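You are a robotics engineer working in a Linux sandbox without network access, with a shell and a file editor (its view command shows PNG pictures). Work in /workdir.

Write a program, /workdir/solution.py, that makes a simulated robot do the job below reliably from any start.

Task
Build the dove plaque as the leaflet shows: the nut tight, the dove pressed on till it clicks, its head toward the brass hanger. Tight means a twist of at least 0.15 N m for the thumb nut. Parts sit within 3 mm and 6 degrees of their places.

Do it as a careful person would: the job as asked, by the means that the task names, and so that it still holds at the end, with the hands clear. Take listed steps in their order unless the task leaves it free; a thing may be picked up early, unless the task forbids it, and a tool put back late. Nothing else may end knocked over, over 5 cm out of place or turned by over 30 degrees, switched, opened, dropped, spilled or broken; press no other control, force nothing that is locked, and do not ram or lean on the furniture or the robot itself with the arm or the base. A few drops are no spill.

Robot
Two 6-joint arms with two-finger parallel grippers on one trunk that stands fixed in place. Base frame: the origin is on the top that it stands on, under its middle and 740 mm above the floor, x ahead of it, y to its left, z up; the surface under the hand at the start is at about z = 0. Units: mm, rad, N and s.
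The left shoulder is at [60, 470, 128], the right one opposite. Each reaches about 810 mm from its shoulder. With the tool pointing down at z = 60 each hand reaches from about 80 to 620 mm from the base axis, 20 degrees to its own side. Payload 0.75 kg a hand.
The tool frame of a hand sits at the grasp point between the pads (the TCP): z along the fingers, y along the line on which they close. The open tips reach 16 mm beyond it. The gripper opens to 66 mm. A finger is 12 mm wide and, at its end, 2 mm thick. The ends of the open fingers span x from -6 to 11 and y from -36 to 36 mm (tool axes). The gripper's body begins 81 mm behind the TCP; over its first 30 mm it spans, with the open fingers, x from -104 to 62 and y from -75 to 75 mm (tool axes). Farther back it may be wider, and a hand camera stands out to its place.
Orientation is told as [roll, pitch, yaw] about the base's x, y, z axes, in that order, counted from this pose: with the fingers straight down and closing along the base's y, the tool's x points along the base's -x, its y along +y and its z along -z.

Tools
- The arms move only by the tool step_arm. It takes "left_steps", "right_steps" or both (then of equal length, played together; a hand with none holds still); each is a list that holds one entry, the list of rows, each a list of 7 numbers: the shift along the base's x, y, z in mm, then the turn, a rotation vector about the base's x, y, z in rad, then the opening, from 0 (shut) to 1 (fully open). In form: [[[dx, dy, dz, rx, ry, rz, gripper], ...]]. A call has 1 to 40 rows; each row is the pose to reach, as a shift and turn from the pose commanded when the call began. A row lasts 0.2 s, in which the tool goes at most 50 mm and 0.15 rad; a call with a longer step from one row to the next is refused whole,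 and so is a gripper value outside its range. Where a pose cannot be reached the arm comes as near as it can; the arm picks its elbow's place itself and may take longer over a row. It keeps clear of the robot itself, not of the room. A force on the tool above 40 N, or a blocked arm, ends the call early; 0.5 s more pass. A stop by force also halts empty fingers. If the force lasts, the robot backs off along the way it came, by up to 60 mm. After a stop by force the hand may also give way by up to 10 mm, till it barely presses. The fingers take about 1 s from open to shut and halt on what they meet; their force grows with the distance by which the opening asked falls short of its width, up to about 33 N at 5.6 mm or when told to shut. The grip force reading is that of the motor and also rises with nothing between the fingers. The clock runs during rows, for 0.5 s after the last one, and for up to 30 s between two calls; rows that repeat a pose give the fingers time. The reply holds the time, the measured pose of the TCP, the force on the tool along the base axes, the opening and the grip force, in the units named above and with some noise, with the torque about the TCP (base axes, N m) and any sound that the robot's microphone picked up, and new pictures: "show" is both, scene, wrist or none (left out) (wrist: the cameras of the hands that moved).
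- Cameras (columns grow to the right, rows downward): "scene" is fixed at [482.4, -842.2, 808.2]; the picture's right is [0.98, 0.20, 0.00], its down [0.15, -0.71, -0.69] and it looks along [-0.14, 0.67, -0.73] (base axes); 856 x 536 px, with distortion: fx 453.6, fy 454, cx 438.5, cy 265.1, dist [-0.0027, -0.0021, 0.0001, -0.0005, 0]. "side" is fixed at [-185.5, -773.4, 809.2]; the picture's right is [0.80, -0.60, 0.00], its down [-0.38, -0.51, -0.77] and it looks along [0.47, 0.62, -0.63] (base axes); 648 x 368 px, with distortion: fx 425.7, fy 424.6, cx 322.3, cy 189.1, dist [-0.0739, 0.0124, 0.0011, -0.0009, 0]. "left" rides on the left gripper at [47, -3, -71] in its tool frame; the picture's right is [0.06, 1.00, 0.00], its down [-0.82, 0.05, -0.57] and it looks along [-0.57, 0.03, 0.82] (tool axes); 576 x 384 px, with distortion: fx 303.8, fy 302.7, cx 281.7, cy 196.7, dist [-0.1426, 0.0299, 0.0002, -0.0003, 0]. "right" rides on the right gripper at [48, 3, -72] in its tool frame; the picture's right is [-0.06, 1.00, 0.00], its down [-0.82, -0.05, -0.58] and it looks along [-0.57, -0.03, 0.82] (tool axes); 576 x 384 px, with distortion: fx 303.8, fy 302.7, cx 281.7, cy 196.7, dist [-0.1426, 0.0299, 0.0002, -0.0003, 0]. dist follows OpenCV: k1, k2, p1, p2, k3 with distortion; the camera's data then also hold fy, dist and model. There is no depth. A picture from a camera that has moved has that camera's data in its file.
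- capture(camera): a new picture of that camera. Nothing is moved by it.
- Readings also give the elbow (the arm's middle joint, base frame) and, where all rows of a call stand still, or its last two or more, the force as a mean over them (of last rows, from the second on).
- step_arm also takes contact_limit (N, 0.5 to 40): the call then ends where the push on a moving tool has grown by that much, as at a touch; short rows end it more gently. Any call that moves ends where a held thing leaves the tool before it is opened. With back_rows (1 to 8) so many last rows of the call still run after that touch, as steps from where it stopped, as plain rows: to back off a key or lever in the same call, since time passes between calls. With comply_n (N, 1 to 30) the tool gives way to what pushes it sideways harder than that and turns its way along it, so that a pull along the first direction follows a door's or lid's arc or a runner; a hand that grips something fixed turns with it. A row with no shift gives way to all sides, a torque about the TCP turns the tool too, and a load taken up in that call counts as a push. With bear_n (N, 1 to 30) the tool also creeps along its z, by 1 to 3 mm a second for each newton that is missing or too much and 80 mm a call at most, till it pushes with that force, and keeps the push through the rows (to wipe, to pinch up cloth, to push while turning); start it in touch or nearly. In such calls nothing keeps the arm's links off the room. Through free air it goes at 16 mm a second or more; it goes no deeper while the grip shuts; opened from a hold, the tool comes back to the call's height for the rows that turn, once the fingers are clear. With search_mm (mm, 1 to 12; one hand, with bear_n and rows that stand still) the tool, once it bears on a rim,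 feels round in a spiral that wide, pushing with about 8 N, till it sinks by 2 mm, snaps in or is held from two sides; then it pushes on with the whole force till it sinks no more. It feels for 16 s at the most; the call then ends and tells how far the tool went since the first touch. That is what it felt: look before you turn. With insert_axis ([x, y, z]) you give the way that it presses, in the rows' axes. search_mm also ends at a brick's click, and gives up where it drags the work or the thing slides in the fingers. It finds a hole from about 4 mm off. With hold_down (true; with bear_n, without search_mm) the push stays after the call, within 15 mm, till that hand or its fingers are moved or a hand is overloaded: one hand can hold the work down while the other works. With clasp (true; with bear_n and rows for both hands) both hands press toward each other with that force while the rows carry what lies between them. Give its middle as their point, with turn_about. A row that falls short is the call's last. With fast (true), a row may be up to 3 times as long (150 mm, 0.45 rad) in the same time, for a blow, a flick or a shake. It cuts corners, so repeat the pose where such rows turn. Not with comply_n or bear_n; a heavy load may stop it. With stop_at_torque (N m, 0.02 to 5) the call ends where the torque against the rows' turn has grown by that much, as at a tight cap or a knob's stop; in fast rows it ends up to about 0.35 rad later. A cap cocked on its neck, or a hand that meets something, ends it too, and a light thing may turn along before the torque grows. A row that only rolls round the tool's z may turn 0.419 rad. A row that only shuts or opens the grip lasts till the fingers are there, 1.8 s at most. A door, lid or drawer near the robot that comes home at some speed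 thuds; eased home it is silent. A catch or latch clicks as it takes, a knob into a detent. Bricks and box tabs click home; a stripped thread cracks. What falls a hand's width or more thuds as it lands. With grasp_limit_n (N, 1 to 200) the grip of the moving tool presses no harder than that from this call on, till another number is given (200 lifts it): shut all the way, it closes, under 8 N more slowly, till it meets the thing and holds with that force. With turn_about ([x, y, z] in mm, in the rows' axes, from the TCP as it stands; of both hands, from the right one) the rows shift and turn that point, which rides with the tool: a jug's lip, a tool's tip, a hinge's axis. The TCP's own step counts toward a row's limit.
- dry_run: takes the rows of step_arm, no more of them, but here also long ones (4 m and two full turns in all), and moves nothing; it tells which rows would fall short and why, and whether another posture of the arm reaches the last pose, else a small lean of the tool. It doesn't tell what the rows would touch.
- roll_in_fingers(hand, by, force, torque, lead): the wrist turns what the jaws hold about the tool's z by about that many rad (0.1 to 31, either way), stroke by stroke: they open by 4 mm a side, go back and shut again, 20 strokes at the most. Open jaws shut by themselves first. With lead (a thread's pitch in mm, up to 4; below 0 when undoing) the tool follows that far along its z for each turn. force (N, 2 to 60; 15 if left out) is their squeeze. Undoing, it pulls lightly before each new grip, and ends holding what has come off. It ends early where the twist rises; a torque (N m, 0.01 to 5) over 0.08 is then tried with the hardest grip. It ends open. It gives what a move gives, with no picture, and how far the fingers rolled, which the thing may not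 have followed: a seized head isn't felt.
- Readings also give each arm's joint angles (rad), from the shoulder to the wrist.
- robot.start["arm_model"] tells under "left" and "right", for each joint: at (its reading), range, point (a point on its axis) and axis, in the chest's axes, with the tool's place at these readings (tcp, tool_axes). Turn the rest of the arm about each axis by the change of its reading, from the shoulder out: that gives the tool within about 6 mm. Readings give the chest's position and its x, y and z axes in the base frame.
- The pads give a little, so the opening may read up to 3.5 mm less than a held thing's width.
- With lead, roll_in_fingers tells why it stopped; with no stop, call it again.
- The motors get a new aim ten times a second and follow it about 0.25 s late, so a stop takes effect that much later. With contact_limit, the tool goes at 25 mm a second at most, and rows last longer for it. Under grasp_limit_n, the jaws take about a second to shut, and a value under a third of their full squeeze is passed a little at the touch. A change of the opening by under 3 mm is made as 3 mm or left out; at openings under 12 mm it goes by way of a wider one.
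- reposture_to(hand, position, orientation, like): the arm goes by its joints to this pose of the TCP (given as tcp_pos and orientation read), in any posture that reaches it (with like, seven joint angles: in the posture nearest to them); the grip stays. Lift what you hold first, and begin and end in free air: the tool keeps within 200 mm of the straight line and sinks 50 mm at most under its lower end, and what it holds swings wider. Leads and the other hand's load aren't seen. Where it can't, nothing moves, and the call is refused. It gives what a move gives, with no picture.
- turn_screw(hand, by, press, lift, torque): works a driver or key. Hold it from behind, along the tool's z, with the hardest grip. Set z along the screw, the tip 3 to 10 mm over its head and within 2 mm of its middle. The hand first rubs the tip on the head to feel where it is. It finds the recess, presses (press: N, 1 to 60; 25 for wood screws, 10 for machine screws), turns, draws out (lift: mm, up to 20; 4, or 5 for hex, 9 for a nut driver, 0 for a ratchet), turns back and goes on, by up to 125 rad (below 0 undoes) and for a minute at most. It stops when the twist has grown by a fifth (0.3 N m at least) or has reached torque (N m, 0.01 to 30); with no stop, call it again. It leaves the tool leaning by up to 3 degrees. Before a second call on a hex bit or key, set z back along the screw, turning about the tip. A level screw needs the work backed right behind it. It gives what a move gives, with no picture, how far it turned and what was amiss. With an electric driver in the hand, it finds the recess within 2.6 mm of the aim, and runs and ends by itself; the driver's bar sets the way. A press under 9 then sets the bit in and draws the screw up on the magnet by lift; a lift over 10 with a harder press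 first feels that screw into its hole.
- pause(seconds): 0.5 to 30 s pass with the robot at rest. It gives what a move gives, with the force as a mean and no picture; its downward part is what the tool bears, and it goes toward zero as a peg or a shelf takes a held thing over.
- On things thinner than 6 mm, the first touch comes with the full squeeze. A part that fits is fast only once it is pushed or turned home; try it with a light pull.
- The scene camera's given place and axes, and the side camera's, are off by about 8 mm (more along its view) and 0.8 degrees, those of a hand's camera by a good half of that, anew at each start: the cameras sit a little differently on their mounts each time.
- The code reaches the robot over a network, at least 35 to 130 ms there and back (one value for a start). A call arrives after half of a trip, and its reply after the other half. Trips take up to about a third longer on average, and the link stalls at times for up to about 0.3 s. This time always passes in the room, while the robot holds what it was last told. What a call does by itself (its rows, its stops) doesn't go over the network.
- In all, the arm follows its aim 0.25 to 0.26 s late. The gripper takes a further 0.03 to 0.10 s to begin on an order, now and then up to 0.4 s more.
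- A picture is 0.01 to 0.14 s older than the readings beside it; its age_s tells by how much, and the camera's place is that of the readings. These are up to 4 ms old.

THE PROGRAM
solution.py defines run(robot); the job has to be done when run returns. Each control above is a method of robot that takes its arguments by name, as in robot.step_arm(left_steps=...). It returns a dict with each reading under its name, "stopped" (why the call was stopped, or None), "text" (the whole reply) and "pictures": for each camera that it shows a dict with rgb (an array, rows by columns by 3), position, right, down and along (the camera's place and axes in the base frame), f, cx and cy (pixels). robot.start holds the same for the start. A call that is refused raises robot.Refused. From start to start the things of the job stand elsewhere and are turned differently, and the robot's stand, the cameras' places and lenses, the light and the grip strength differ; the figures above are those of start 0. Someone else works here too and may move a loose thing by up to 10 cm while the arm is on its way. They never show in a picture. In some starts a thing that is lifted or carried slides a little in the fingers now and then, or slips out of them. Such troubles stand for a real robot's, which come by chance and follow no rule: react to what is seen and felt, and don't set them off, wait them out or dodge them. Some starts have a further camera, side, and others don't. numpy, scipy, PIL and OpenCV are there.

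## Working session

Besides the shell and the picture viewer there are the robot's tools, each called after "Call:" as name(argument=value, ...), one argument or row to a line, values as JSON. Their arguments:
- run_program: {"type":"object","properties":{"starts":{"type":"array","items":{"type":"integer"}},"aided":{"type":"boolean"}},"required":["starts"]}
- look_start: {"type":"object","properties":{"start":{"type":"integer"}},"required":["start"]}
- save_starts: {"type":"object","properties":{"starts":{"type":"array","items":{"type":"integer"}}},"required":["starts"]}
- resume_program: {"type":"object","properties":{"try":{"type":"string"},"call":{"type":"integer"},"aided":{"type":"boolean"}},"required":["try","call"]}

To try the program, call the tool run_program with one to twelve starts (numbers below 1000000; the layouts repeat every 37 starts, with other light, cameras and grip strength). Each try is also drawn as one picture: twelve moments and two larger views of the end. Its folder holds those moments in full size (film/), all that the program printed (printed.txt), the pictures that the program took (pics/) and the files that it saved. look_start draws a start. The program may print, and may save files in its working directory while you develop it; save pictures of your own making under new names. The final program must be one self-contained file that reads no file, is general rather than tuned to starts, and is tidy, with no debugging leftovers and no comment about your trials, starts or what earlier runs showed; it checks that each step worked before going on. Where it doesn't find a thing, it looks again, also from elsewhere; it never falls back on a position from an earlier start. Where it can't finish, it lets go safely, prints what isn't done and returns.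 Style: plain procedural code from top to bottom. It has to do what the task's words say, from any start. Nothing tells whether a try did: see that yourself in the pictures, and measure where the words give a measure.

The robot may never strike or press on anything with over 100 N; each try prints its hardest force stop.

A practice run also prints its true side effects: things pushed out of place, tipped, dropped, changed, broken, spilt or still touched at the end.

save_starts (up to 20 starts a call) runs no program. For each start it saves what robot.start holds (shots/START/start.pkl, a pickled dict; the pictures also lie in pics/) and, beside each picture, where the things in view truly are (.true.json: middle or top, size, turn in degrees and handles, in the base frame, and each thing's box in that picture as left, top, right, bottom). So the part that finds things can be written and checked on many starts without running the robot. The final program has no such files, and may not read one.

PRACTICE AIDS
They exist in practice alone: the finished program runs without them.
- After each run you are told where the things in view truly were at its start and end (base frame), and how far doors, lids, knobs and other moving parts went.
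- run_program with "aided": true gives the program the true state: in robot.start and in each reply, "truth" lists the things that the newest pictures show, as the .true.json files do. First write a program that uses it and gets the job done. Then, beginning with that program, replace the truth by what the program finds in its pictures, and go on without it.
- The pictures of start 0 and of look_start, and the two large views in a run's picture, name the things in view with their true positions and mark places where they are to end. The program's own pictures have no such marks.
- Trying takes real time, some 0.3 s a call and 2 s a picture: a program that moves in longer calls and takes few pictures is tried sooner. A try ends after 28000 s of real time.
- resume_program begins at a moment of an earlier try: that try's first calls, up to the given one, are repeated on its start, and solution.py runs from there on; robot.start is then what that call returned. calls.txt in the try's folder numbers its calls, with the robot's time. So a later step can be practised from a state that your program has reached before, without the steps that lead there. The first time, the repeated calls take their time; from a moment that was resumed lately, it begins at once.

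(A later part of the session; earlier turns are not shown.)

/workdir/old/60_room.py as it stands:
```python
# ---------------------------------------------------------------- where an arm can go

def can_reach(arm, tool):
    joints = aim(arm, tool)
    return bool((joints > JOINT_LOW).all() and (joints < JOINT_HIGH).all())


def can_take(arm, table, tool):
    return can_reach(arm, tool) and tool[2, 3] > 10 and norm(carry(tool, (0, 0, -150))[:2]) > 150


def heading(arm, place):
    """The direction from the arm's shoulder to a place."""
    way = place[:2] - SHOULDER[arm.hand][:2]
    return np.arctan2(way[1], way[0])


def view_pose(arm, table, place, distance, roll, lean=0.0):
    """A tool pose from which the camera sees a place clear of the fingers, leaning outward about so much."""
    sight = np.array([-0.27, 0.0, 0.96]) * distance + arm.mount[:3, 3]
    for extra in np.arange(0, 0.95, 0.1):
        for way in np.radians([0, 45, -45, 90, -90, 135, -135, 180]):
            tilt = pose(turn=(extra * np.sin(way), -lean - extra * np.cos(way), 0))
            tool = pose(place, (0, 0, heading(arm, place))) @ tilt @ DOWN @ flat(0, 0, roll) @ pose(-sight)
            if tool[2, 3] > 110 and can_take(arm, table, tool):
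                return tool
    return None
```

```bash
cd /workdir && ls src dev tmp runs | head -150 && wc -l src/* && cat mk.sh rs.sh
```

```text
dev:
exp1.py
exp2.py
exp3.py
exp4.py
exp5.py
exp6.py
exp7.py
log.py

runs:
003_start0
004_start27
005_start11
005_start27
005_start33
006_start27
006_start33
007_start27
008_start27
009_start101
009_start11
009_start27
009_start64
010_start27
011_start27
012_start0
012_start27
012_start9
013_start11
013_start27
014_start37
014_start38
014_start39
014_start40
014_start41
014_start42
014_start43
014_start44
014_start45
014_start46
014_start47
014_start58

src:
10_head.py
20_kin.py
30_models.py
40_vision.py
50_arms.py
60_room.py
70_find.py
80_hands.py
85_rays.py
95_run.py

tmp:
a.png
arm0.py
b1.py
b2.py
b3.py
c1.py
d1.py
d2.py
devlib.py
dove.pkl
e1.py
e10.pkl
e10.py
e11.py
e12.py
e3.pkl
e3.py
e4.py
e5.py
e6.py
e7.py
e8.py
e9.py
f1.py
g1.py
g2.py
g3.pkl
g3.py
g4.py
g5.py
g6.py
g7.py
g8.py
g9.py
h1.py
h2.py
head.py
kin.py
l1.py
lag_0l.pkl
lag_0r.pkl
lag_27l.pkl
lag_27r.pkl
lag_9l.pkl
lag_9r.pkl
lay.py
lay2.py
m_left1.png
m_right1.png
m_scene1.png
m_scene2.png
m_side1.png
ml.py
mont.py
mp.py
ms.py
p1.pkl
p1.py
p2.pkl
p2.py
p3.py
plot.py
t1.py
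vis0.py
   93 src/10_head.py
   51 src/20_kin.py
   93 src/30_models.py
  286 src/40_vision.py
  121 src/50_arms.py
  134 src/60_room.py
  212 src/70_find.py
  184 src/80_hands.py
  182 src/85_rays.py
   56 src/95_run.py
 1412 total
#!/bin/bash
# usage: mk.sh [tail files]  -> solution.py = src/* + tails ; without tails, lines ending in '# DEV' are dropped
cd /workdir
if [ $# = 0 ]; then cat src/*.py | grep -v '# DEV$' > solution.py; else cat src/*.py "$@" > solution.py; fi
python3 -m py_compile solution.py && wc -l solution.py
#!/bin/bash
# rs.sh RUNDIR CALL [tails] : build solution.py for resume_program
cd /workdir; python3 -c "print('RESUME=',($2,open('runs/$1/ck%04d.pkl'%$2,'rb').read()))" > dev/resume.py; shift; shift; ./mk.sh dev/log.py dev/resume.py "$@"
```

```bash
cd /workdir && cat src/10_head.py src/20_kin.py src/30_models.py
```

```text
"""Builds the dove plaque: long rays, short rays, clamp disc, thumb nut, dove.

The arms' readings are some millimetres and degrees off, while the dovetails have half a
millimetre of play. So every part is measured with the hand cameras, by fitting a model of
its edges, and each move is reckoned from what the camera of the moving hand sees.
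Units are mm, rad and N. A pose is a 4 x 4 matrix.
"""
import cv2
import numpy as np
from scipy.ndimage import gaussian_filter1d
from scipy.optimize import least_squares
from scipy.spatial.transform import Rotation

HANDS = ("left", "right")
inv = np.linalg.inv
norm = np.linalg.norm


class Record:
    """Some values kept together by name."""

    def __init__(self, **values):
        self.__dict__.update(values)


class Mishap(Exception):
    """A step has not worked and is to be tried again."""


class Lost(Mishap):
    """A thing has to be looked for before the step is tried again."""


class Unfinished(Exception):
    """The job cannot be taken any further."""


# ---------------------------------------------------------------- poses

def pose(position=(0, 0, 0), turn=(0, 0, 0)):
    """The pose with this position and this rotation vector."""
    result = np.eye(4)
    result[:3, :3] = cv2.Rodrigues(np.array(turn, float))[0]
    result[:3, 3] = position
    return result


def flat(x, y, yaw, z=0.0):
    return pose((x, y, z), (0, 0, yaw))


def six(frame):
    """A pose as its position and rotation vector in one array."""
    return np.r_[frame[:3, 3], Rotation.from_matrix(frame[:3, :3]).as_rotvec()]


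def from_six(values):
    return pose(values[:3], values[3:6])


def carry(frame, points):
    return np.asarray(points, float) @ frame[:3, :3].T + frame[:3, 3]


def yaw_of(frame):
    return np.arctan2(frame[1, 0], frame[0, 0])


def tilt_of(frame):
    return np.arccos(np.clip(abs(frame[2, 2]), 0, 1))


def levelled(frame, z=0.0):
    return flat(frame[0, 3], frame[1, 3], yaw_of(frame), z)


def shifted(frame, shift):
    return pose(shift) @ frame


def raised(frame, height):
    return shifted(frame, (0, 0, height))


def wrap(angle):
    return (angle + np.pi) % (2 * np.pi) - np.pi


def apart(first, second):
    """The level distance between two poses."""
    return norm(first[:2, 3] - second[:2, 3])


# ---------------------------------------------------------------- the arms' geometry

SHOULDER = {"left": np.array([60.0, 470.0, 128.0]), "right": np.array([60.0, -470.0, 128.0])}
UPPER_ARM = np.array([59.55, 0.0, 300.0])
FOREARM = 300.0
HAND_LENGTH = 199.75
DOWN = np.diag([-1.0, 1.0, -1.0, 1.0])
FLANGE = np.array([[0.0, 0.0, 1.0], [0.0, 1.0, 0.0], [-1.0, 0.0, 0.0]])
JOINT_LOW = np.array([-3.0, -1.75, 0.45, -1.5, 0.15, -3.02])
JOINT_HIGH = np.array([3.0, 1.17, 3.05, 1.5, 2.16, 3.02])


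def about(axis, angle):
    result = np.eye(3)
    first, second = (axis + 1) % 3, (axis + 2) % 3
    result[first, first] = result[second, second] = np.cos(angle)
    result[second, first] = np.sin(angle)
    result[first, second] = -result[second, first]
    return result


def tool_pose(hand, joints):
    upper = about(2, joints[0]) @ about(1, joints[1])
    fore = upper @ about(1, joints[2] - np.pi / 2)
    result = np.eye(4)
    result[:3, :3] = fore @ about(0, joints[3]) @ about(1, joints[4]) @ about(0, joints[5]) @ FLANGE
    result[:3, 3] = SHOULDER[hand] + upper @ UPPER_ARM + fore[:, 0] * FOREARM + result[:3, 2] * HAND_LENGTH
    return result


def joint_angles(hand, tool):
    """The elbow-up joint angles for a tool pose; beyond reach, those of the stretched arm."""
    wrist = tool[:3, 3] - tool[:3, 2] * HAND_LENGTH - SHOULDER[hand]
    upper, crank = norm(UPPER_ARM), np.arctan2(UPPER_ARM[0], UPPER_ARM[2])
    bend = np.arccos(np.clip((wrist @ wrist - upper ** 2 - FOREARM ** 2) / (2 * upper * FOREARM), -1, 1))
    waist = np.arctan2(wrist[1], wrist[0])
    lean = np.arctan2(np.hypot(wrist[0], wrist[1]), wrist[2])
    lean -= np.arctan2(FOREARM * np.sin(bend), upper + FOREARM * np.cos(bend))
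    rest = (about(2, waist) @ about(1, lean + bend - np.pi / 2)).T @ tool[:3, :3] @ FLANGE.T
    return np.array([waist, lean - crank, bend + crank, np.arctan2(rest[1, 0], -rest[2, 0]),
                     np.arccos(np.clip(rest[0, 0], -1, 1)), np.arctan2(rest[0, 1], rest[0, 2])])


def read_joints(reply, hand):
    """The joint angles of a reply, taken from its tool pose, which is told more finely."""
    tool = np.eye(4)
    tool[:3, :3] = Rotation.from_euler("xyz", reply[hand + "_orientation"]).as_matrix() @ DOWN[:3, :3]
    tool[:3, 3] = reply[hand + "_tcp_pos"]
    return joint_angles(hand, tool)


# ---------------------------------------------------------------- the parts' shapes
# A model is a list of prisms. Its origin lies on its underside: on the axis of the plate, the
# disc and the nut, under the dove's socket, and at the dovetail's end of a ray. Its x points to
# the plate's hanger, to the dove's head and to a ray's round end.

TABLE, BLUE, WOOD, WHITE, GOLD, RED, STEEL, FINGER = range(8)
TOP_COLOUR = np.array([(130, 95, 75), (80, 140, 200), (220, 170, 110), (235, 230, 220),
                       (200, 140, 30), (205, 60, 60), (150, 150, 150), (30, 28, 26)], float)
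WALL_COLOUR = TOP_COLOUR * np.array([1, 0.6, 0.45, 0.7, 0.7, 0.6, 1, 1])[:, None]

PLATE_RADIUS, PLATE_TOP, TEETH_TOP, BOLT_TOP = 94.2, 9.0, 16.5, 61.0
SLOT_END, SLOT_MOUTH = 33.8, 53.75
RAY_HEIGHT, DISC_HEIGHT, NUT_HEIGHT = 12.0, 18.0, 11.0
SLOT_ANGLE = np.pi / 6


def prism(outline, bottom, top, tone, sharp=True):
    """An upright prism over an anticlockwise outline, with points sampled along that outline.

    Only the edges of a sharp prism are fitted; the others merely hide what lies behind them.
    """
    outline = np.asarray(outline, float)
    corners, points, ways = [], [], []
    for start, end in zip(outline, np.roll(outline, -1, axis=0)):
        length = norm(end - start)
        pieces, samples = int(length / 12) + 1, int(length / 1.8) + 1
        corners += [start + (end - start) * i / pieces for i in range(pieces)]
        points += [start + (end - start) * (i + 0.7) / (samples + 0.4) for i in range(samples)]
        ways += [(end - start) / length] * samples
    return Record(corners=np.array(corners), points=np.array(points), ways=np.array(ways),
                  bottom=bottom, top=top, tone=tone, sharp=sharp)


def ellipse(length, width, sides=48, x=0.0, first=0.0):
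    angles = first + np.arange(sides) * 2 * np.pi / sides
    return np.c_[x + length * np.cos(angles), width * np.sin(angles)]


def mirrored(half):
    """The whole outline of a shape whose left half is given from its front to its back."""
    return list(half) + [(x, -y) for x, y in reversed(half) if y > 0]


def turned(outline, angle):
    return np.asarray(outline, float) @ about(2, angle)[:2, :2].T


def ray_model(length, widest, dovetail, tone):
    tip = [(widest[0] + (length - widest[0]) * np.cos(a), widest[1] * np.sin(a)) for a in np.radians([0, 30, 60, 90])]
    return [prism(mirrored(tip + dovetail), 0, RAY_HEIGHT, tone)]


def plate_model():
    slot = [(SLOT_MOUTH, -5.0), (SLOT_END, -6.95), (SLOT_END, 6.95), (SLOT_MOUTH, 5.0)]
    stripe = [(59.0, -4.1), (90.4, -4.1), (90.4, 4.1), (59.0, 4.1)]
    model = [prism(ellipse(PLATE_RADIUS, PLATE_RADIUS, 72), 0, PLATE_TOP - 0.3, BLUE)]
    model += [prism(turned(stripe, k * SLOT_ANGLE), PLATE_TOP, PLATE_TOP, GOLD if k % 2 else WHITE)
              for k in range(12)]
    model.append(prism(np.vstack([turned(slot, k * SLOT_ANGLE) for k in range(12)]), PLATE_TOP, TEETH_TOP, WOOD))
    model.append(prism(ellipse(3, 3, 12), TEETH_TOP, BOLT_TOP, STEEL, sharp=False))
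    return model


DOVE_FEATHERS = [(9.6, 0), (9.5, 11.3), (19.3, 19.5), (29.3, 31.6), (35.6, 41.7), (38.4, 48.6), (38.0, 52.0),
                 (34.4, 51.7), (25.1, 44.4), (26.1, 54.3), (24.6, 57.3), (21.3, 56.0), (14.2, 46.1),
                 (12.7, 52.2), (10.6, 54.5), (7.6, 52.6), (4.0, 43.2), (0.5, 46.3), (-2.5, 44.2), (-3.7, 35.8),
                 (-6.5, 35.7), (-8.2, 32.3), (-6.6, 24.1), (-3.6, 18.0), (1.3, 12.1), (0.3, 5.0), (-21.4, 5.8),
                 (-27.0, 10.0), (-34.1, 13.2), (-40.4, 14.7), (-45.6, 14.5), (-47.5, 11.5), (-45.6, 8.4),
                 (-51.0, 7.0), (-52.8, 3.8), (-48.4, 0)]

MODELS = {
    "plate": plate_model(),
    "long ray": ray_model(106.4, (91.6, 13.1), [(25.7, 7.15), (19.55, 4.1), (0, 6.05)], GOLD),
    "short ray": ray_model(75.2, (64.0, 10.4), [(25.9, 6.9), (19.9, 4.35), (0, 6.35)], WHITE),
    "disc": [prism(ellipse(54.5, 54.5, 64), 0, 4, RED), prism(ellipse(19.2, 19.2, 36), 4, DISC_HEIGHT, RED)],
    "nut": [prism(ellipse(13.8, 13.8, 24), 0, NUT_HEIGHT, GOLD)],
    "dove": [prism(mirrored(DOVE_FEATHERS), 0, 5.6, WHITE),
             prism(ellipse(8.5, 8.5, 16, x=31), 6, 14, WHITE, sharp=False),
             prism(ellipse(27, 11.3, 24), 0, 17, WHITE, sharp=False)],
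}

# The room that a thing takes on the table: circles along its x, each as (x, radius).
FOOTPRINTS = {
    "plate": [(0, 95)],
    "plaque": [(0, 143)],
    "long ray": [(6, 7), (20, 7), (34, 8), (49, 10), (64, 11), (79, 13), (93, 14)],
    "short ray": [(6, 7), (20, 7), (34, 8), (49, 9), (64, 11)],
    "disc": [(0, 55)],
    "nut": [(0, 14)],
    "dove": [(2, 61)],
}
```

```bash
cd /workdir && cat src/40_vision.py
```

```text
# ---------------------------------------------------------------- pictures

# A finger's outline as the hand camera sees it, in tool axes with y counted from the pad's face:
# its near edge, the corners of its tip and its far edge.
FINGER_EDGES = np.array([[(14.36, 14.9, -14.0), (8.3, 2.05, 16.0)], [(8.3, 0.25, 16.2), (-1.3, 0.0, 15.75)],
                         [(-1.3, 0.0, 15.75), (-15.7, 3.96, -24.0)]])
FINGER_COVER = np.array([(30, 70, -42), (23, 30, -38), (19, 19, -28), (15.2, 14.9, -14), (12.2, 8.5, 1), (9.3, 2, 17),
                         (9.3, -0.6, 17), (-1.8, -0.8, 17), (-8.5, 1.2, -4), (-15.7, 3.2, -24), (-24, 4, -50),
                         (-24, 3, -80), (0, 70, -80), (25, 70, -60)])


def project(picture, points):
    """The pixels of points given in the camera's axes."""
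    k1, k2, p1, p2, k3 = picture["dist"]
    depth = np.maximum(points[..., 2], 5.0)
    x, y = np.clip(points[..., 0] / depth, -3, 3), np.clip(points[..., 1] / depth, -3, 3)
    r2 = x * x + y * y
    gain = 1 + r2 * (k1 + r2 * (k2 + r2 * k3))
    return np.stack([picture["f"] * (x * gain + 2 * p1 * x * y + p2 * (r2 + 2 * x * x)) + picture["cx"],
                     picture["fy"] * (y * gain + p1 * (r2 + 2 * y * y) + 2 * p2 * x * y) + picture["cy"]], -1)


def sample(image, pixels, outside=0, smooth=True):
    """The image's values at a table of pixels."""
    pixels = pixels.astype(np.float32)
    return cv2.remap(image, pixels[..., 0], pixels[..., 1], cv2.INTER_LINEAR if smooth else cv2.INTER_NEAREST,
                     borderValue=(outside,) * 4)


def fill(image, pixels, value):
    cv2.fillPoly(image, [np.round(pixels * 16).astype(np.int32)], value, shift=4)


def camera_axes(picture):
    """The camera's pose as a picture tells it."""
    left, _, right = np.linalg.svd(np.array([picture["right"], picture["down"], picture["along"]]).T)
    result = pose(picture["position"])
    result[:3, :3] = left @ right
    return result


def finger_mask(picture, mount, gap):
    mask = np.zeros(picture["rgb"].shape[:2], np.uint8)
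    outline = np.vstack([np.linspace(a, b, 4, endpoint=False)
                         for a, b in zip(FINGER_COVER, np.roll(FINGER_COVER, -1, axis=0))])
    for side in (1, -1):
        fill(mask, project(picture, carry(inv(mount), (outline + (0, gap / 2, 0)) * (1, side, 1))), 1)
    return mask > 0


def ramp(values, zero, one):
    return np.clip((values - zero) / (one - zero), 0, 1)


def colour_maps(shot):
    """For each tone, how much each pixel looks like it (0 to 1); under FINGER, what is hidden."""
    if shot.maps is None:
        red, green, blue = np.log(cv2.GaussianBlur(shot.rgb, (0, 0), 0.7) + 6).transpose(2, 0, 1)
        warmth, purple = (red - blue) / 2, red + blue - 2 * green
        table = (abs(warmth - 0.31) < 0.19) & (abs(purple - 0.03) < 0.12) & (red > 4.0) & ~shot.fingers
        small = cv2.resize(np.dstack([warmth * table, purple * table, green * table, table]).astype(np.float32),
                           None, fx=0.125, fy=0.125, interpolation=cv2.INTER_AREA)
        small = cv2.GaussianBlur(small, (0, 0), 4) + 0.02 * cv2.GaussianBlur(small, (0, 0), 16)
        small += 1e-3 * np.array([0.3, 0.02, 4.55, 1], np.float32)
        near = cv2.resize(small[..., :3] / small[..., 3:], shot.fingers.shape[::-1])
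        cooler, purple, brighter = near[..., 0] - warmth, purple - near[..., 1], green - near[..., 2]
        lit = ramp(red, 3.4, 3.8)
        grain = cv2.GaussianBlur(abs(cv2.GaussianBlur(green, (0, 0), 1) - cv2.GaussianBlur(green, (0, 0), 2)), (0, 0), 1.5)
        shot.maps = {
            TABLE: ramp(abs(cooler), 0.14, 0.08) * ramp(abs(purple), 0.14, 0.08) * ramp(grain, 0.016, 0.008),
            BLUE: ramp(warmth, -0.05, -0.2) * ramp(blue, 3.6, 4.0),
            WHITE: ramp(cooler, 0.06, 0.14) * ramp(brighter, 0.15, 0.35) * ramp(warmth, -0.15, -0.05),
            GOLD: ramp(purple - ramp(brighter, 0.08, 0.3) * 0.3, -0.14, -0.3) * lit * ramp(warmth, -0.1, 0.0),
            RED: ramp(purple, 0.25, 0.5) * lit,
            FINGER: np.maximum(shot.fingers, ramp(np.maximum(red, blue) - near[..., 2], -0.3, -0.55)
                               * ramp(warmth, 0.25, 0.15)).astype(np.float32),
        }
    return shot.maps


# ---------------------------------------------------------------- fitting models to edges

def render(shot, scene):
    """Paints a scene, a list of (model, pose in the camera's axes), as labels.

    Prism number n shows as 2n + 2 on its walls and 2n + 3 on its top; 0 is the table, 1 a finger.
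    """
    labels = np.zeros(shot.fingers.shape, np.uint8)
    prisms = [(part, frame) for model, frame in scene for part in model]
    up = shot.camera[2, :3]
    layers = {}
    for number, (part, frame) in enumerate(prisms):
        height = up @ (frame[:3, 3] - scene[0][1][:3, 3]) + part.top
        layers.setdefault(round(height * 20), []).append(number)
    for height in sorted(layers):
        tops = []
        for number in layers[height]:
            part, frame = prisms[number]
            low, high = (project(shot.picture, carry(frame, np.insert(part.corners, 2, z, axis=1)))
                         for z in (part.bottom, part.top))
            tops.append((high, 2 * number + 3))
            if part.top > part.bottom:
                walls = np.stack([low, np.roll(low, -1, axis=0), np.roll(high, -1, axis=0), high], axis=1)
                for wall in np.round(walls * 16).astype(np.int32):
                    cv2.fillConvexPoly(labels, wall, 2 * number + 2, shift=4)
        for outline, label in tops:
            fill(labels, outline, label)
    labels[shot.fingers] = 1
    tones = np.array([TABLE, FINGER] + [part.tone for part, _ in prisms for _ in range(2)])
    colours = np.where((np.arange(len(tones)) % 2 == 1)[:, None], TOP_COLOUR[tones], WALL_COLOUR[tones])
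    return labels, tones, colours


def edge_pixels(picture, frame, points, ways):
    """The pixels of edge points and the normals there that point out of the shape."""
    pixels = project(picture, carry(frame, points))
    along = project(picture, carry(frame, points + 0.1 * ways)) - pixels
    along /= np.maximum(norm(along, axis=1), 1e-9)[:, None]
    return pixels, np.c_[-along[:, 1], along[:, 0]]


def visible_edges(shot, scene, index):
    """The edge points of one thing of a scene that should show, with the change of colour there."""
    labels, tones, colours = render(shot, scene)
    model, frame = scene[index]
    first = sum(len(other) for other, _ in scene[:index])
    found = []
    for number, part in enumerate(model, first):
        for z, label in ((part.top, 2 * number + 3), (part.bottom, 2 * number + 2)):
            if not part.sharp or (label % 2 == 0 and part.top == part.bottom):
                continue
            points, ways = np.insert(part.points, 2, z, axis=1), np.insert(part.ways, 2, 0, axis=1)
            pixels, normals = edge_pixels(shot.picture, frame, points, ways)
            around = sample(labels, pixels[:, None] + normals[:, None] * np.array([-2.6, -1.5, 1.5, 2.8])[:, None],
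                            outside=1, smooth=False)
            inner, outer = around[:, 1], around[:, 2]
            use = (inner == label) & (around[:, 0] // 2 == number + 1) & (outer != label) & (outer == around[:, 3])
            use &= (outer != 1) & (tones[outer] != STEEL) & (outer != 2 * number + 3)
            if part.tone == GOLD:
                use &= tones[outer] != GOLD
            change = colours[outer] - colours[inner]
            change /= np.maximum(norm(change, axis=1), 1e-9)[:, None]
            change[(tones[outer] == GOLD) | (part.tone == GOLD)] = 0
            found.append((points[use], ways[use], change[use]))
    return [np.concatenate(column) for column in zip(*found)]


def find_edges(image, pixels, normals, change, reach):
    """Looks along each normal for the edge whose colour changes as expected; gives its offset and strength."""
    steps = np.arange(-reach - 2, reach + 2.01, 0.5)
    profiles = sample(image, pixels[:, None] + normals[:, None] * steps[:, None])
    slopes = 2 * gaussian_filter1d(profiles, 1.4, axis=1, order=1)[:, 3:-3]
    steps = steps[3:-3]
    size = norm(slopes, axis=2) + 1e-6
    agreement = np.where(change.any(axis=1)[:, None], np.einsum("nsc,nc->ns", slopes, change) / size, 1)
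    strength = size * ramp(agreement, -0.1, 0.4)
    peaks = (strength[:, 1:-1] >= strength[:, :-2]) & (strength[:, 1:-1] > strength[:, 2:])
    merit = peaks * np.sqrt(strength[:, 1:-1]) * np.exp(-0.5 * (steps[1:-1] / (reach + 1)) ** 2)
    best, rows = merit.argmax(axis=1) + 1, np.arange(len(pixels))
    before, peak, after = (strength[rows, best + k] for k in (-1, 0, 1))
    offset = steps[best] + 0.25 * (before - after) / np.minimum(before - 2 * peak + after, -1e-6)
    return offset, peak * (merit.max(axis=1) > 0)


def fit_edges(shot, edges, frame, prior, spread, reach, image=None):
    """Moves a pose, held toward a prior, till the edge points lie on the picture's edges.

    Gives the pose, the share of the points that have found their edge, and the information matrix.
    """
    points, ways, change = edges
    pixels, normals = edge_pixels(shot.picture, frame, points, ways)
    offset, strength = find_edges(shot.rgb if image is None else image, pixels, normals, change, reach)
    goals, weight = pixels + normals * offset[:, None], ramp(strength, 3, 9)
    stiffness = np.diag(1 / np.asarray(spread, float) ** 2)
    nudges = np.diag([0.01] * 3 + [0.0001] * 3)

    def misses(trial):
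        return ((project(shot.picture, carry(trial, points)) - goals) * normals).sum(axis=1)

    miss = misses(frame)
    slopes = np.array([(misses(frame @ from_six(nudge)) - miss) / nudge.max() for nudge in nudges]).T
    for scale in np.geomspace(0.6 * reach, 0.2 * reach + 0.1, 6):
        trust = weight / (1 + (miss / scale) ** 2) ** 2
        information = slopes.T @ (slopes * trust[:, None]) / 1.0
        pull = slopes.T @ (trust * miss) / 1.0 + stiffness @ six(inv(prior) @ frame)
        frame = frame @ from_six(-np.linalg.solve(information + stiffness, pull))
        miss = misses(frame)
    return frame, np.mean((weight > 0.3) & (abs(miss) < 0.9)), information


def fit_thing(shot, scene, index, spread, reaches=(6, 4, 2.5, 1.5), prior=None, riders=()):
    """Fits one thing of a scene; the things numbered in riders move with it."""
    scene = list(scene)
    model, frame = scene[index]
    prior = frame if prior is None else prior
    fit = Record(frame=frame, share=0.0, count=0, information=np.zeros((6, 6)))
    for reach in reaches:
        edges = visible_edges(shot, scene, index)
        if len(edges[0]) < 12:
            return Record(frame=fit.frame, share=0.0, count=0, information=np.zeros((6, 6)))
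        before = fit.frame
        fit.frame, fit.share, fit.information = fit_edges(shot, edges, before, prior, spread, reach)
        fit.count = int(fit.share * len(edges[0]))
        for number in (index, *riders):
            scene[number] = (scene[number][0], fit.frame @ inv(before) @ scene[number][1])
    return fit


def find_mount(shot, nominal):
    """Where the camera sits on its hand, told by where it sees the open fingers."""
    points, ways = [], []
    for side in (1, -1):
        for (start, end), count in zip((FINGER_EDGES + (0, shot.gap / 2, 0)) * (1, side, 1), (20, 8, 20)):
            points.append(start + np.linspace(0.1, 0.9, count)[:, None] * (end - start))
            ways.append(np.tile(side * (end - start) / norm(end - start), (count, 1)))
    points, ways = np.vstack(points), np.vstack(ways)
    frame = inv(nominal)
    normals = edge_pixels(shot.picture, frame, points, ways)[1]
    light = cv2.GaussianBlur(np.log(shot.rgb.max(axis=2) + 15), (0, 0), 2)
    shifts = np.mgrid[-10:10.1:1, -10:10.1:1, -18:18.1:2].reshape(3, -1).T
    pixels = project(shot.picture, carry(frame, points)[None] + shifts[:, None])
    rise = sample(light, pixels + normals) - sample(light, pixels - normals)
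    fitted = shifted(frame, shifts[np.clip(rise, -0.1, 0.1).mean(axis=1).argmax()])
    edges = points, ways, np.full((len(points), 3), 3 ** -0.5)
    for reach in (5, 3, 1.5):
        fitted, share, _ = fit_edges(shot, edges, fitted, frame, [8] * 3 + [0.004] * 3, reach, 20 * np.sqrt(shot.rgb))
    return inv(fitted), share


# ---------------------------------------------------------------- searching from above

def sharpness(shot, points):
    """How finely a shot resolves a level surface at these points."""
    return shot.camera[2, 3] * (100 / norm(points - shot.camera[:3, 3], axis=-1)) ** 3


def overhead(shots, tone, centre, half, step, z):
    """The plane at height z from straight above, its rows running along y: where it has a tone, and where it is seen."""
    line = np.arange(-half, half + 1) * step
    x, y = np.meshgrid(centre[0] + line, centre[1] + line)
    plane = np.dstack([x, y, np.full_like(x, z)])
    match, seen, weight = np.zeros((3, *x.shape), np.float32)
    for shot in shots:
        maps, points = colour_maps(shot), carry(inv(shot.camera), plane).astype(np.float32)
        pixels = project(shot.picture, points)
        shown = (1 - sample(maps[FINGER], pixels, outside=1)) * (points[..., 2] > 20)
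        trust = shown * sharpness(shot, plane)
        match += trust * sample(maps[tone], pixels)
        weight += trust
        seen = np.maximum(seen, shown)
    return seen * match / (weight + 1e-6), seen


def template(scene, tone, yaw, half, step, rim):
    """A scene from above as two masks, each summing to 1: where a tone shows, and a rim round that."""
    image = np.zeros((2 * half + 1,) * 2, np.uint8)
    for part, frame in sorted(((part, frame) for model, frame in scene for part in model),
                              key=lambda entry: entry[0].top + entry[1][2, 3]):
        outline = carry(flat(0, 0, yaw) @ frame, np.insert(part.corners, 2, 0, axis=1))[:, :2]
        fill(image, outline / step + half, int(part.tone == tone))
    distance = cv2.distanceTransform(1 - image, cv2.DIST_L2, 3) * step
    around = (distance > rim[0]) & (distance <= rim[1])
    return (image / image.sum()).astype(np.float32), (around / around.sum()).astype(np.float32)


def search(shots, scene, tone, z, centre, radius, yaws, step, rim):
    """Matches a scene's plan with the pictures round a place; gives the best places as (score, pose)."""
    size = max(norm(carry(frame, np.insert(part.corners, 2, 0, axis=1))[:, :2], axis=1).max()
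               for model, frame in scene for part in model if part.tone == tone)
    half, reach = int((size + rim[1]) / step) + 1, int(radius / step) + 1
    match, seen = overhead(shots, tone, centre, half + reach, step, z)
    best = np.full((2 * reach + 1,) * 2, -1, np.float32)
    best_yaw = np.zeros_like(best)
    for yaw in yaws:
        inside, around = (cv2.matchTemplate(match, mask, cv2.TM_CCORR)
                          / (0.92 * cv2.matchTemplate(seen, mask, cv2.TM_CCORR) + 0.08)
                          for mask in template(scene, tone, yaw, half, step, rim))
        better = inside - around > best
        best[better], best_yaw[better] = (inside - around)[better], yaw
    window = np.ones((2 * int(12 / step) + 1,) * 2, np.uint8)
    rows, columns = np.nonzero((best >= cv2.dilate(best, window)) & (best > 0.25))
    places = [(best[r, c], flat(centre[0] + (c - reach) * step, centre[1] + (r - reach) * step, best_yaw[r, c]))
              for r, c in zip(rows, columns)]
    return sorted(places, key=lambda place: -place[0])
```

```bash
cd /workdir && cat src/50_arms.py src/60_room.py
```

```text
# ---------------------------------------------------------------- moving the arms
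# A joint trails its command, by its load and by its friction. An arm's record keeps how far
# each command leads at present (lead) and which way each joint went last (ways).

def true_tool(arm, joints):
    """Where the tool truly is at these readings."""
    return arm.stand @ tool_pose(arm.hand, joints + arm.errors)


def aim(arm, tool):
    """The readings at which the tool truly has this pose."""
    return wrap(joint_angles(arm.hand, inv(arm.stand) @ tool) - arm.errors)


def reach_of(arm, frame):
    return norm(frame[:2, 3] - SHOULDER[arm.hand][:2])


def trail(arm, joints, ways):
    """By how much the commands have to lead for the joints to get to these readings, going these ways."""
    reach = reach_of(arm, tool_pose(arm.hand, joints)) / 1000
    return (np.array([0, -51 * reach, -7, 0, 0, 0]) + ways * np.array([3, 3 + 35 * reach, 5, 2, 4, 2])) / 1000


def take_readings(arm, reply):
    arm.reply = reply
    arm.joints = read_joints(reply, arm.hand)
    arm.tool = true_tool(arm, arm.joints)
    arm.gap = reply[arm.hand + "_finger_gap"]


def row_count(arm, here, there, step):
    """In how many rows the joints get from here to there if the tool goes at most that far in each."""
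    tools = [tool_pose(arm.hand, joints) for joints in np.linspace(here, there, 7)]
    strides = np.array([six(inv(a) @ b) for a, b in zip(tools, tools[1:])])
    return int(6 * max(norm(strides[:, :3], axis=1).max() / step, norm(strides[:, 3:], axis=1).max() / 0.14)) + 1


def as_rows(arm, commands):
    base = tool_pose(arm.hand, arm.joints + arm.lead)
    tools = [tool_pose(arm.hand, joints) for joints in commands]
    rows = [np.r_[tool[:3, 3] - base[:3, 3], six(tool @ inv(base))[3:], arm.grip].tolist() for tool in tools]
    return {arm.hand + "_steps": [rows]}


def send(arm, commands):
    """Plays joint commands, each as one row or as few as will do."""
    path = []
    for here, there in zip([arm.joints + arm.lead] + commands, commands):
        path += list(np.linspace(here, there, row_count(arm, here, there, 46) + 1)[1:])
    for first in range(0, len(path), 40):
        part = path[first:first + 40]
        take_readings(arm, arm.robot.step_arm(**as_rows(arm, part)))
        if arm.reply["stopped"]:
            arm.lead = np.zeros(6)
            raise Mishap(f"the {arm.hand} arm was stopped: {arm.reply['stopped']}")
        arm.lead = part[-1] - arm.joints


def move_joints(arm, stations, step=42.0):
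    """Goes through a list of readings. After a long way, where the joints have got to tells their lead anew."""
    start, commands = arm.joints, []
    surplus = np.clip(arm.lead - trail(arm, start, arm.ways), -0.008, 0.008)
    for here, there in zip([start] + stations, stations):
        ways = np.where(abs(there - here) > 0.002, np.sign(there - here), arm.ways)
        leg = np.linspace(here, there, row_count(arm, here, there, step) + 1)
        for joints in leg[1:] if ways[1] == arm.ways[1] else leg:
            commands.append(joints + trail(arm, joints, ways) + surplus * np.exp(-3 * abs(joints - start).max()))
        arm.ways = ways
    send(arm, commands + commands[-1:])
    if abs(arm.joints - start).max() > 0.4:
        usual = trail(arm, arm.joints, arm.ways)
        arm.lead = usual + np.clip(0.7 * (arm.lead - usual), -0.015, 0.015)


def move(arm, *tools, step=42.0):
    move_joints(arm, [aim(arm, tool) for tool in tools], step)


def settle(arm, joints):
    """Brings all joints but the shoulder finely to readings close by, with a dying wiggle that frees them of friction."""
    joints = np.r_[joints[0], arm.joints[1], joints[2:]]
    arm.ways = np.zeros(6)
    middle, swing = joints + trail(arm, joints, arm.ways), np.array([10, 0, -22, 10, 22, 10]) / 1000
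    send(arm, [middle + swing * size for size in (-0.5, 0.9, -0.82, 0.74, -0.66, 0.58, -0.5, 0.42, -0.34, 0, 0)])


def sink(arm, depth):
    """Lets the shoulder alone, which keeps the other joints as they are, take the command so much lower."""
    ways = np.r_[arm.ways[0], np.sign(depth), arm.ways[2:]]
    start = arm.joints + arm.lead + trail(arm, arm.joints, ways) - trail(arm, arm.joints, arm.ways)
    end = start + (0, depth / reach_of(arm, arm.tool), 0, 0, 0, 0)
    arm.ways = ways
    send(arm, list(np.linspace(start, end, int(abs(depth) / 5) + 2)))


def set_grip(arm, gap):
    arm.grip = min(1.0, gap / 66)
    send(arm, [arm.joints + arm.lead])


def make_shot(arm, picture):
    """A picture from the arm's camera with all that is known about it."""
    return Record(picture=picture, rgb=picture["rgb"].astype(np.float32), arm=arm, joints=arm.joints, gap=arm.gap,
                  camera=arm.tool @ arm.mount, fingers=finger_mask(picture, arm.mount, arm.gap), maps=None)


def look(arm):
    return make_shot(arm, arm.robot.capture(camera=arm.hand)["pictures"][arm.hand])


def new_arm(robot, hand):
    picture = robot.start["pictures"][hand]
    arm = Record(robot=robot, hand=hand, errors=np.zeros(6), stand=np.eye(4), ways=np.zeros(6), grip=1.0, held=None)
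    take_readings(arm, robot.start)
    arm.lead = trail(arm, arm.joints, arm.ways)
    arm.mount = inv(tool_pose(hand, arm.joints)) @ camera_axes(picture)
    arm.mount, share = find_mount(make_shot(arm, picture), arm.mount)
    return arm


# ---------------------------------------------------------------- where an arm can go
# Between two places an arm rises, draws in to a ring round its own foot, where nothing tall
# stands, swings round there and reaches out again.

TRAVEL_HEIGHT = 105.0
RING = 250.0
POLE_RADIUS, POLE_FOOT_RADIUS = 33.0, 52.0
LEAFLET_SLOPE, LEAFLET_HEIGHT, LEAFLET_TO_WALL = np.radians(30), 275.0, 200.0
# The hand as balls in tool axes, each as (x, y, z, radius).
HAND_BALLS = np.array([(3, 0, 0, 24), (0, 22, -45, 27), (0, -22, -45, 27), (0, 45, -100, 32), (0, -45, -100, 32),
                       (38, 0, -85, 27), (-40, 0, -110, 35), (-78, 0, -100, 29), (-78, 0, -130, 30),
                       (0, 0, -150, 48), (0, 0, -200, 40)], float)


def inward(arm):
    """The way round, 1 or -1, in which the arm swings from straight ahead toward the middle."""
    return -np.sign(SHOULDER[arm.hand][1])


def heading(arm, place):
    """The direction from the arm's shoulder to a place."""
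    way = place[:2] - SHOULDER[arm.hand][:2]
    return np.arctan2(way[1], way[0])


def polar(arm, bearing, reach, z):
    """The pose at this bearing and reach from the arm's shoulder, its x pointing outward."""
    return flat(*SHOULDER[arm.hand][:2], bearing) @ pose((reach, 0, z))


def leaflet_gap(table, points):
    """How far points are from the leaflet and from the wall behind it."""
    if table.leaflet is None:
        return np.full(len(points), np.inf)
    x, y, z = carry(inv(table.leaflet), points).T
    front = z * np.sin(LEAFLET_SLOPE) - x * np.cos(LEAFLET_SLOPE)
    return np.minimum(np.max([front, abs(y) - table.leaflet_width / 2, z - LEAFLET_HEIGHT], axis=0), LEAFLET_TO_WALL - x)


def can_take(arm, table, tool, spare=0.0):
    """Whether the joints can give the tool this pose, clear of the trunk's pole, the leaflet and the wall."""
    joints = aim(arm, tool)
    if (joints < JOINT_LOW + spare).any() or (joints > JOINT_HIGH - spare).any():
        return False
    centres, radii = carry(tool, HAND_BALLS[:, :3]), HAND_BALLS[:, 3] + 100 * spare
    pole_gap = norm(centres[:, :2], axis=1) - np.where(centres[:, 2] < 60, POLE_FOOT_RADIUS, POLE_RADIUS)
    forearm = np.linspace(SHOULDER[arm.hand][:2], centres[-1, :2], 30)
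    wrist = carry(inv(polar(arm, heading(arm, tool[:3, 3]), 0, 0)), centres[-1])
    return bool((np.minimum(pole_gap, leaflet_gap(table, centres)) > radii).all()
                and norm(forearm, axis=1).min() > POLE_RADIUS + 35 and wrist[0] > 80)


def line(arm, joints, shift):
    """The readings along a straight shift of the tool from where it is at these readings."""
    tool, count = true_tool(arm, joints), int(norm(shift) / 80) + 1
    stations = [joints + wrap(aim(arm, shifted(tool, np.multiply(shift, k / count))) - joints)
                for k in range(1, count + 1)]
    return [np.clip(station, JOINT_LOW, JOINT_HIGH) for station in stations]


def way_up(arm, joints):
    rise = TRAVEL_HEIGHT - true_tool(arm, joints)[2, 3]
    return [joints] + (line(arm, joints, (0, 0, rise)) if rise > 8 else [])


def way_in(arm, joints):
    middle = true_tool(arm, joints) @ pose((0, 0, -100))
    return line(arm, joints, polar(arm, heading(arm, middle[:3, 3]), RING, middle[2, 3])[:3, 3] - middle[:3, 3])


def route(arm, table, joints):
    """The readings along a safe way to these."""
    up, down = way_up(arm, arm.joints), way_up(arm, joints)
    direct = [true_tool(arm, between) for between in np.linspace(up[-1], down[-1], 11)]
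    near = apart(direct[0], direct[-1]) < 160 or max(reach_of(arm, tool) for tool in direct) < RING + 40
    if not (near and all(can_take(arm, table, tool) for tool in direct[1:-1])):
        up, down = up + way_in(arm, up[-1]), down + way_in(arm, down[-1])
    return up[1:] + down[::-1]


def clears_itself(arm, table, tool):
    """Whether the robot lets the hand get to a pose close to its own body."""
    if reach_of(arm, tool) > 210 and norm(tool[:2, 3]) > 170:
        return True
    return "fall short" not in arm.robot.dry_run(**as_rows(arm, route(arm, table, aim(arm, tool))))["text"]


def park(arm, table):
    rest = polar(arm, 0.6 * inward(arm), 210, 170) @ DOWN
    if apart(arm.tool, rest) > 30 or arm.tool[2, 3] < TRAVEL_HEIGHT:
        move_joints(arm, route(arm, table, aim(arm, rest)))


def travel(arm, table, tool, above=0.0):
    """Takes the hand to a pose, or so far above it, after the other hand has left the middle of the table."""
    if abs(arm.other.tool[1, 3]) < 330:
        park(arm.other, table)
    move_joints(arm, route(arm, table, line(arm, aim(arm, tool), (0, 0, above))[-1]))


def view_pose(arm, table, place, distance, roll, lean):
    """A tool pose from which the camera sees a place clear of the fingers, leaning outward about so much."""
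    sight = np.array([-0.27, 0.0, 0.96]) * distance + arm.mount[:3, 3]
    for extra in np.arange(0, 0.95, 0.1):
        for way in np.radians([0, 180, 45, -45, 90, -90]):
            tilt = pose(turn=(extra * np.sin(way), -lean - extra * np.cos(way), 0))
            tool = pose(place, (0, 0, heading(arm, place))) @ tilt @ DOWN @ flat(0, 0, roll) @ pose(-sight)
            if tool[2, 3] > 110 and can_take(arm, table, tool, 0.1):
                return tool
    return None


def circles(kind, frame):
    """A footprint on the table, as rows of x, y and radius."""
    along, radii = np.array(FOOTPRINTS[kind], float).T
    return np.c_[frame[:2, 3] + np.outer(along, frame[:2, 0]), radii]


def gap_between(first, second):
    return (norm(first[:, None, :2] - second[:, :2], axis=2) - first[:, 2:] - second[:, 2]).min()


def in_the_way(things, footprint, gap):
    """The things that come nearer to a footprint than that."""
    return [thing for thing in things if gap_between(footprint, circles(thing.kind, thing.frame)) < gap]


def has_room(table, footprint, gap):
    """Whether a footprint lies on the table top, that far from its edge, the leaflet and the pole."""
    edge = [cv2.pointPolygonTest(table.outline, (float(x), float(y)), True) for x, y, _ in footprint]
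    room = [edge, leaflet_gap(table, footprint * (1, 1, 0)), norm(footprint[:, :2], axis=1) - POLE_FOOT_RADIUS]
    return bool((np.min(room, axis=0) > footprint[:, 2] + gap).all())
```

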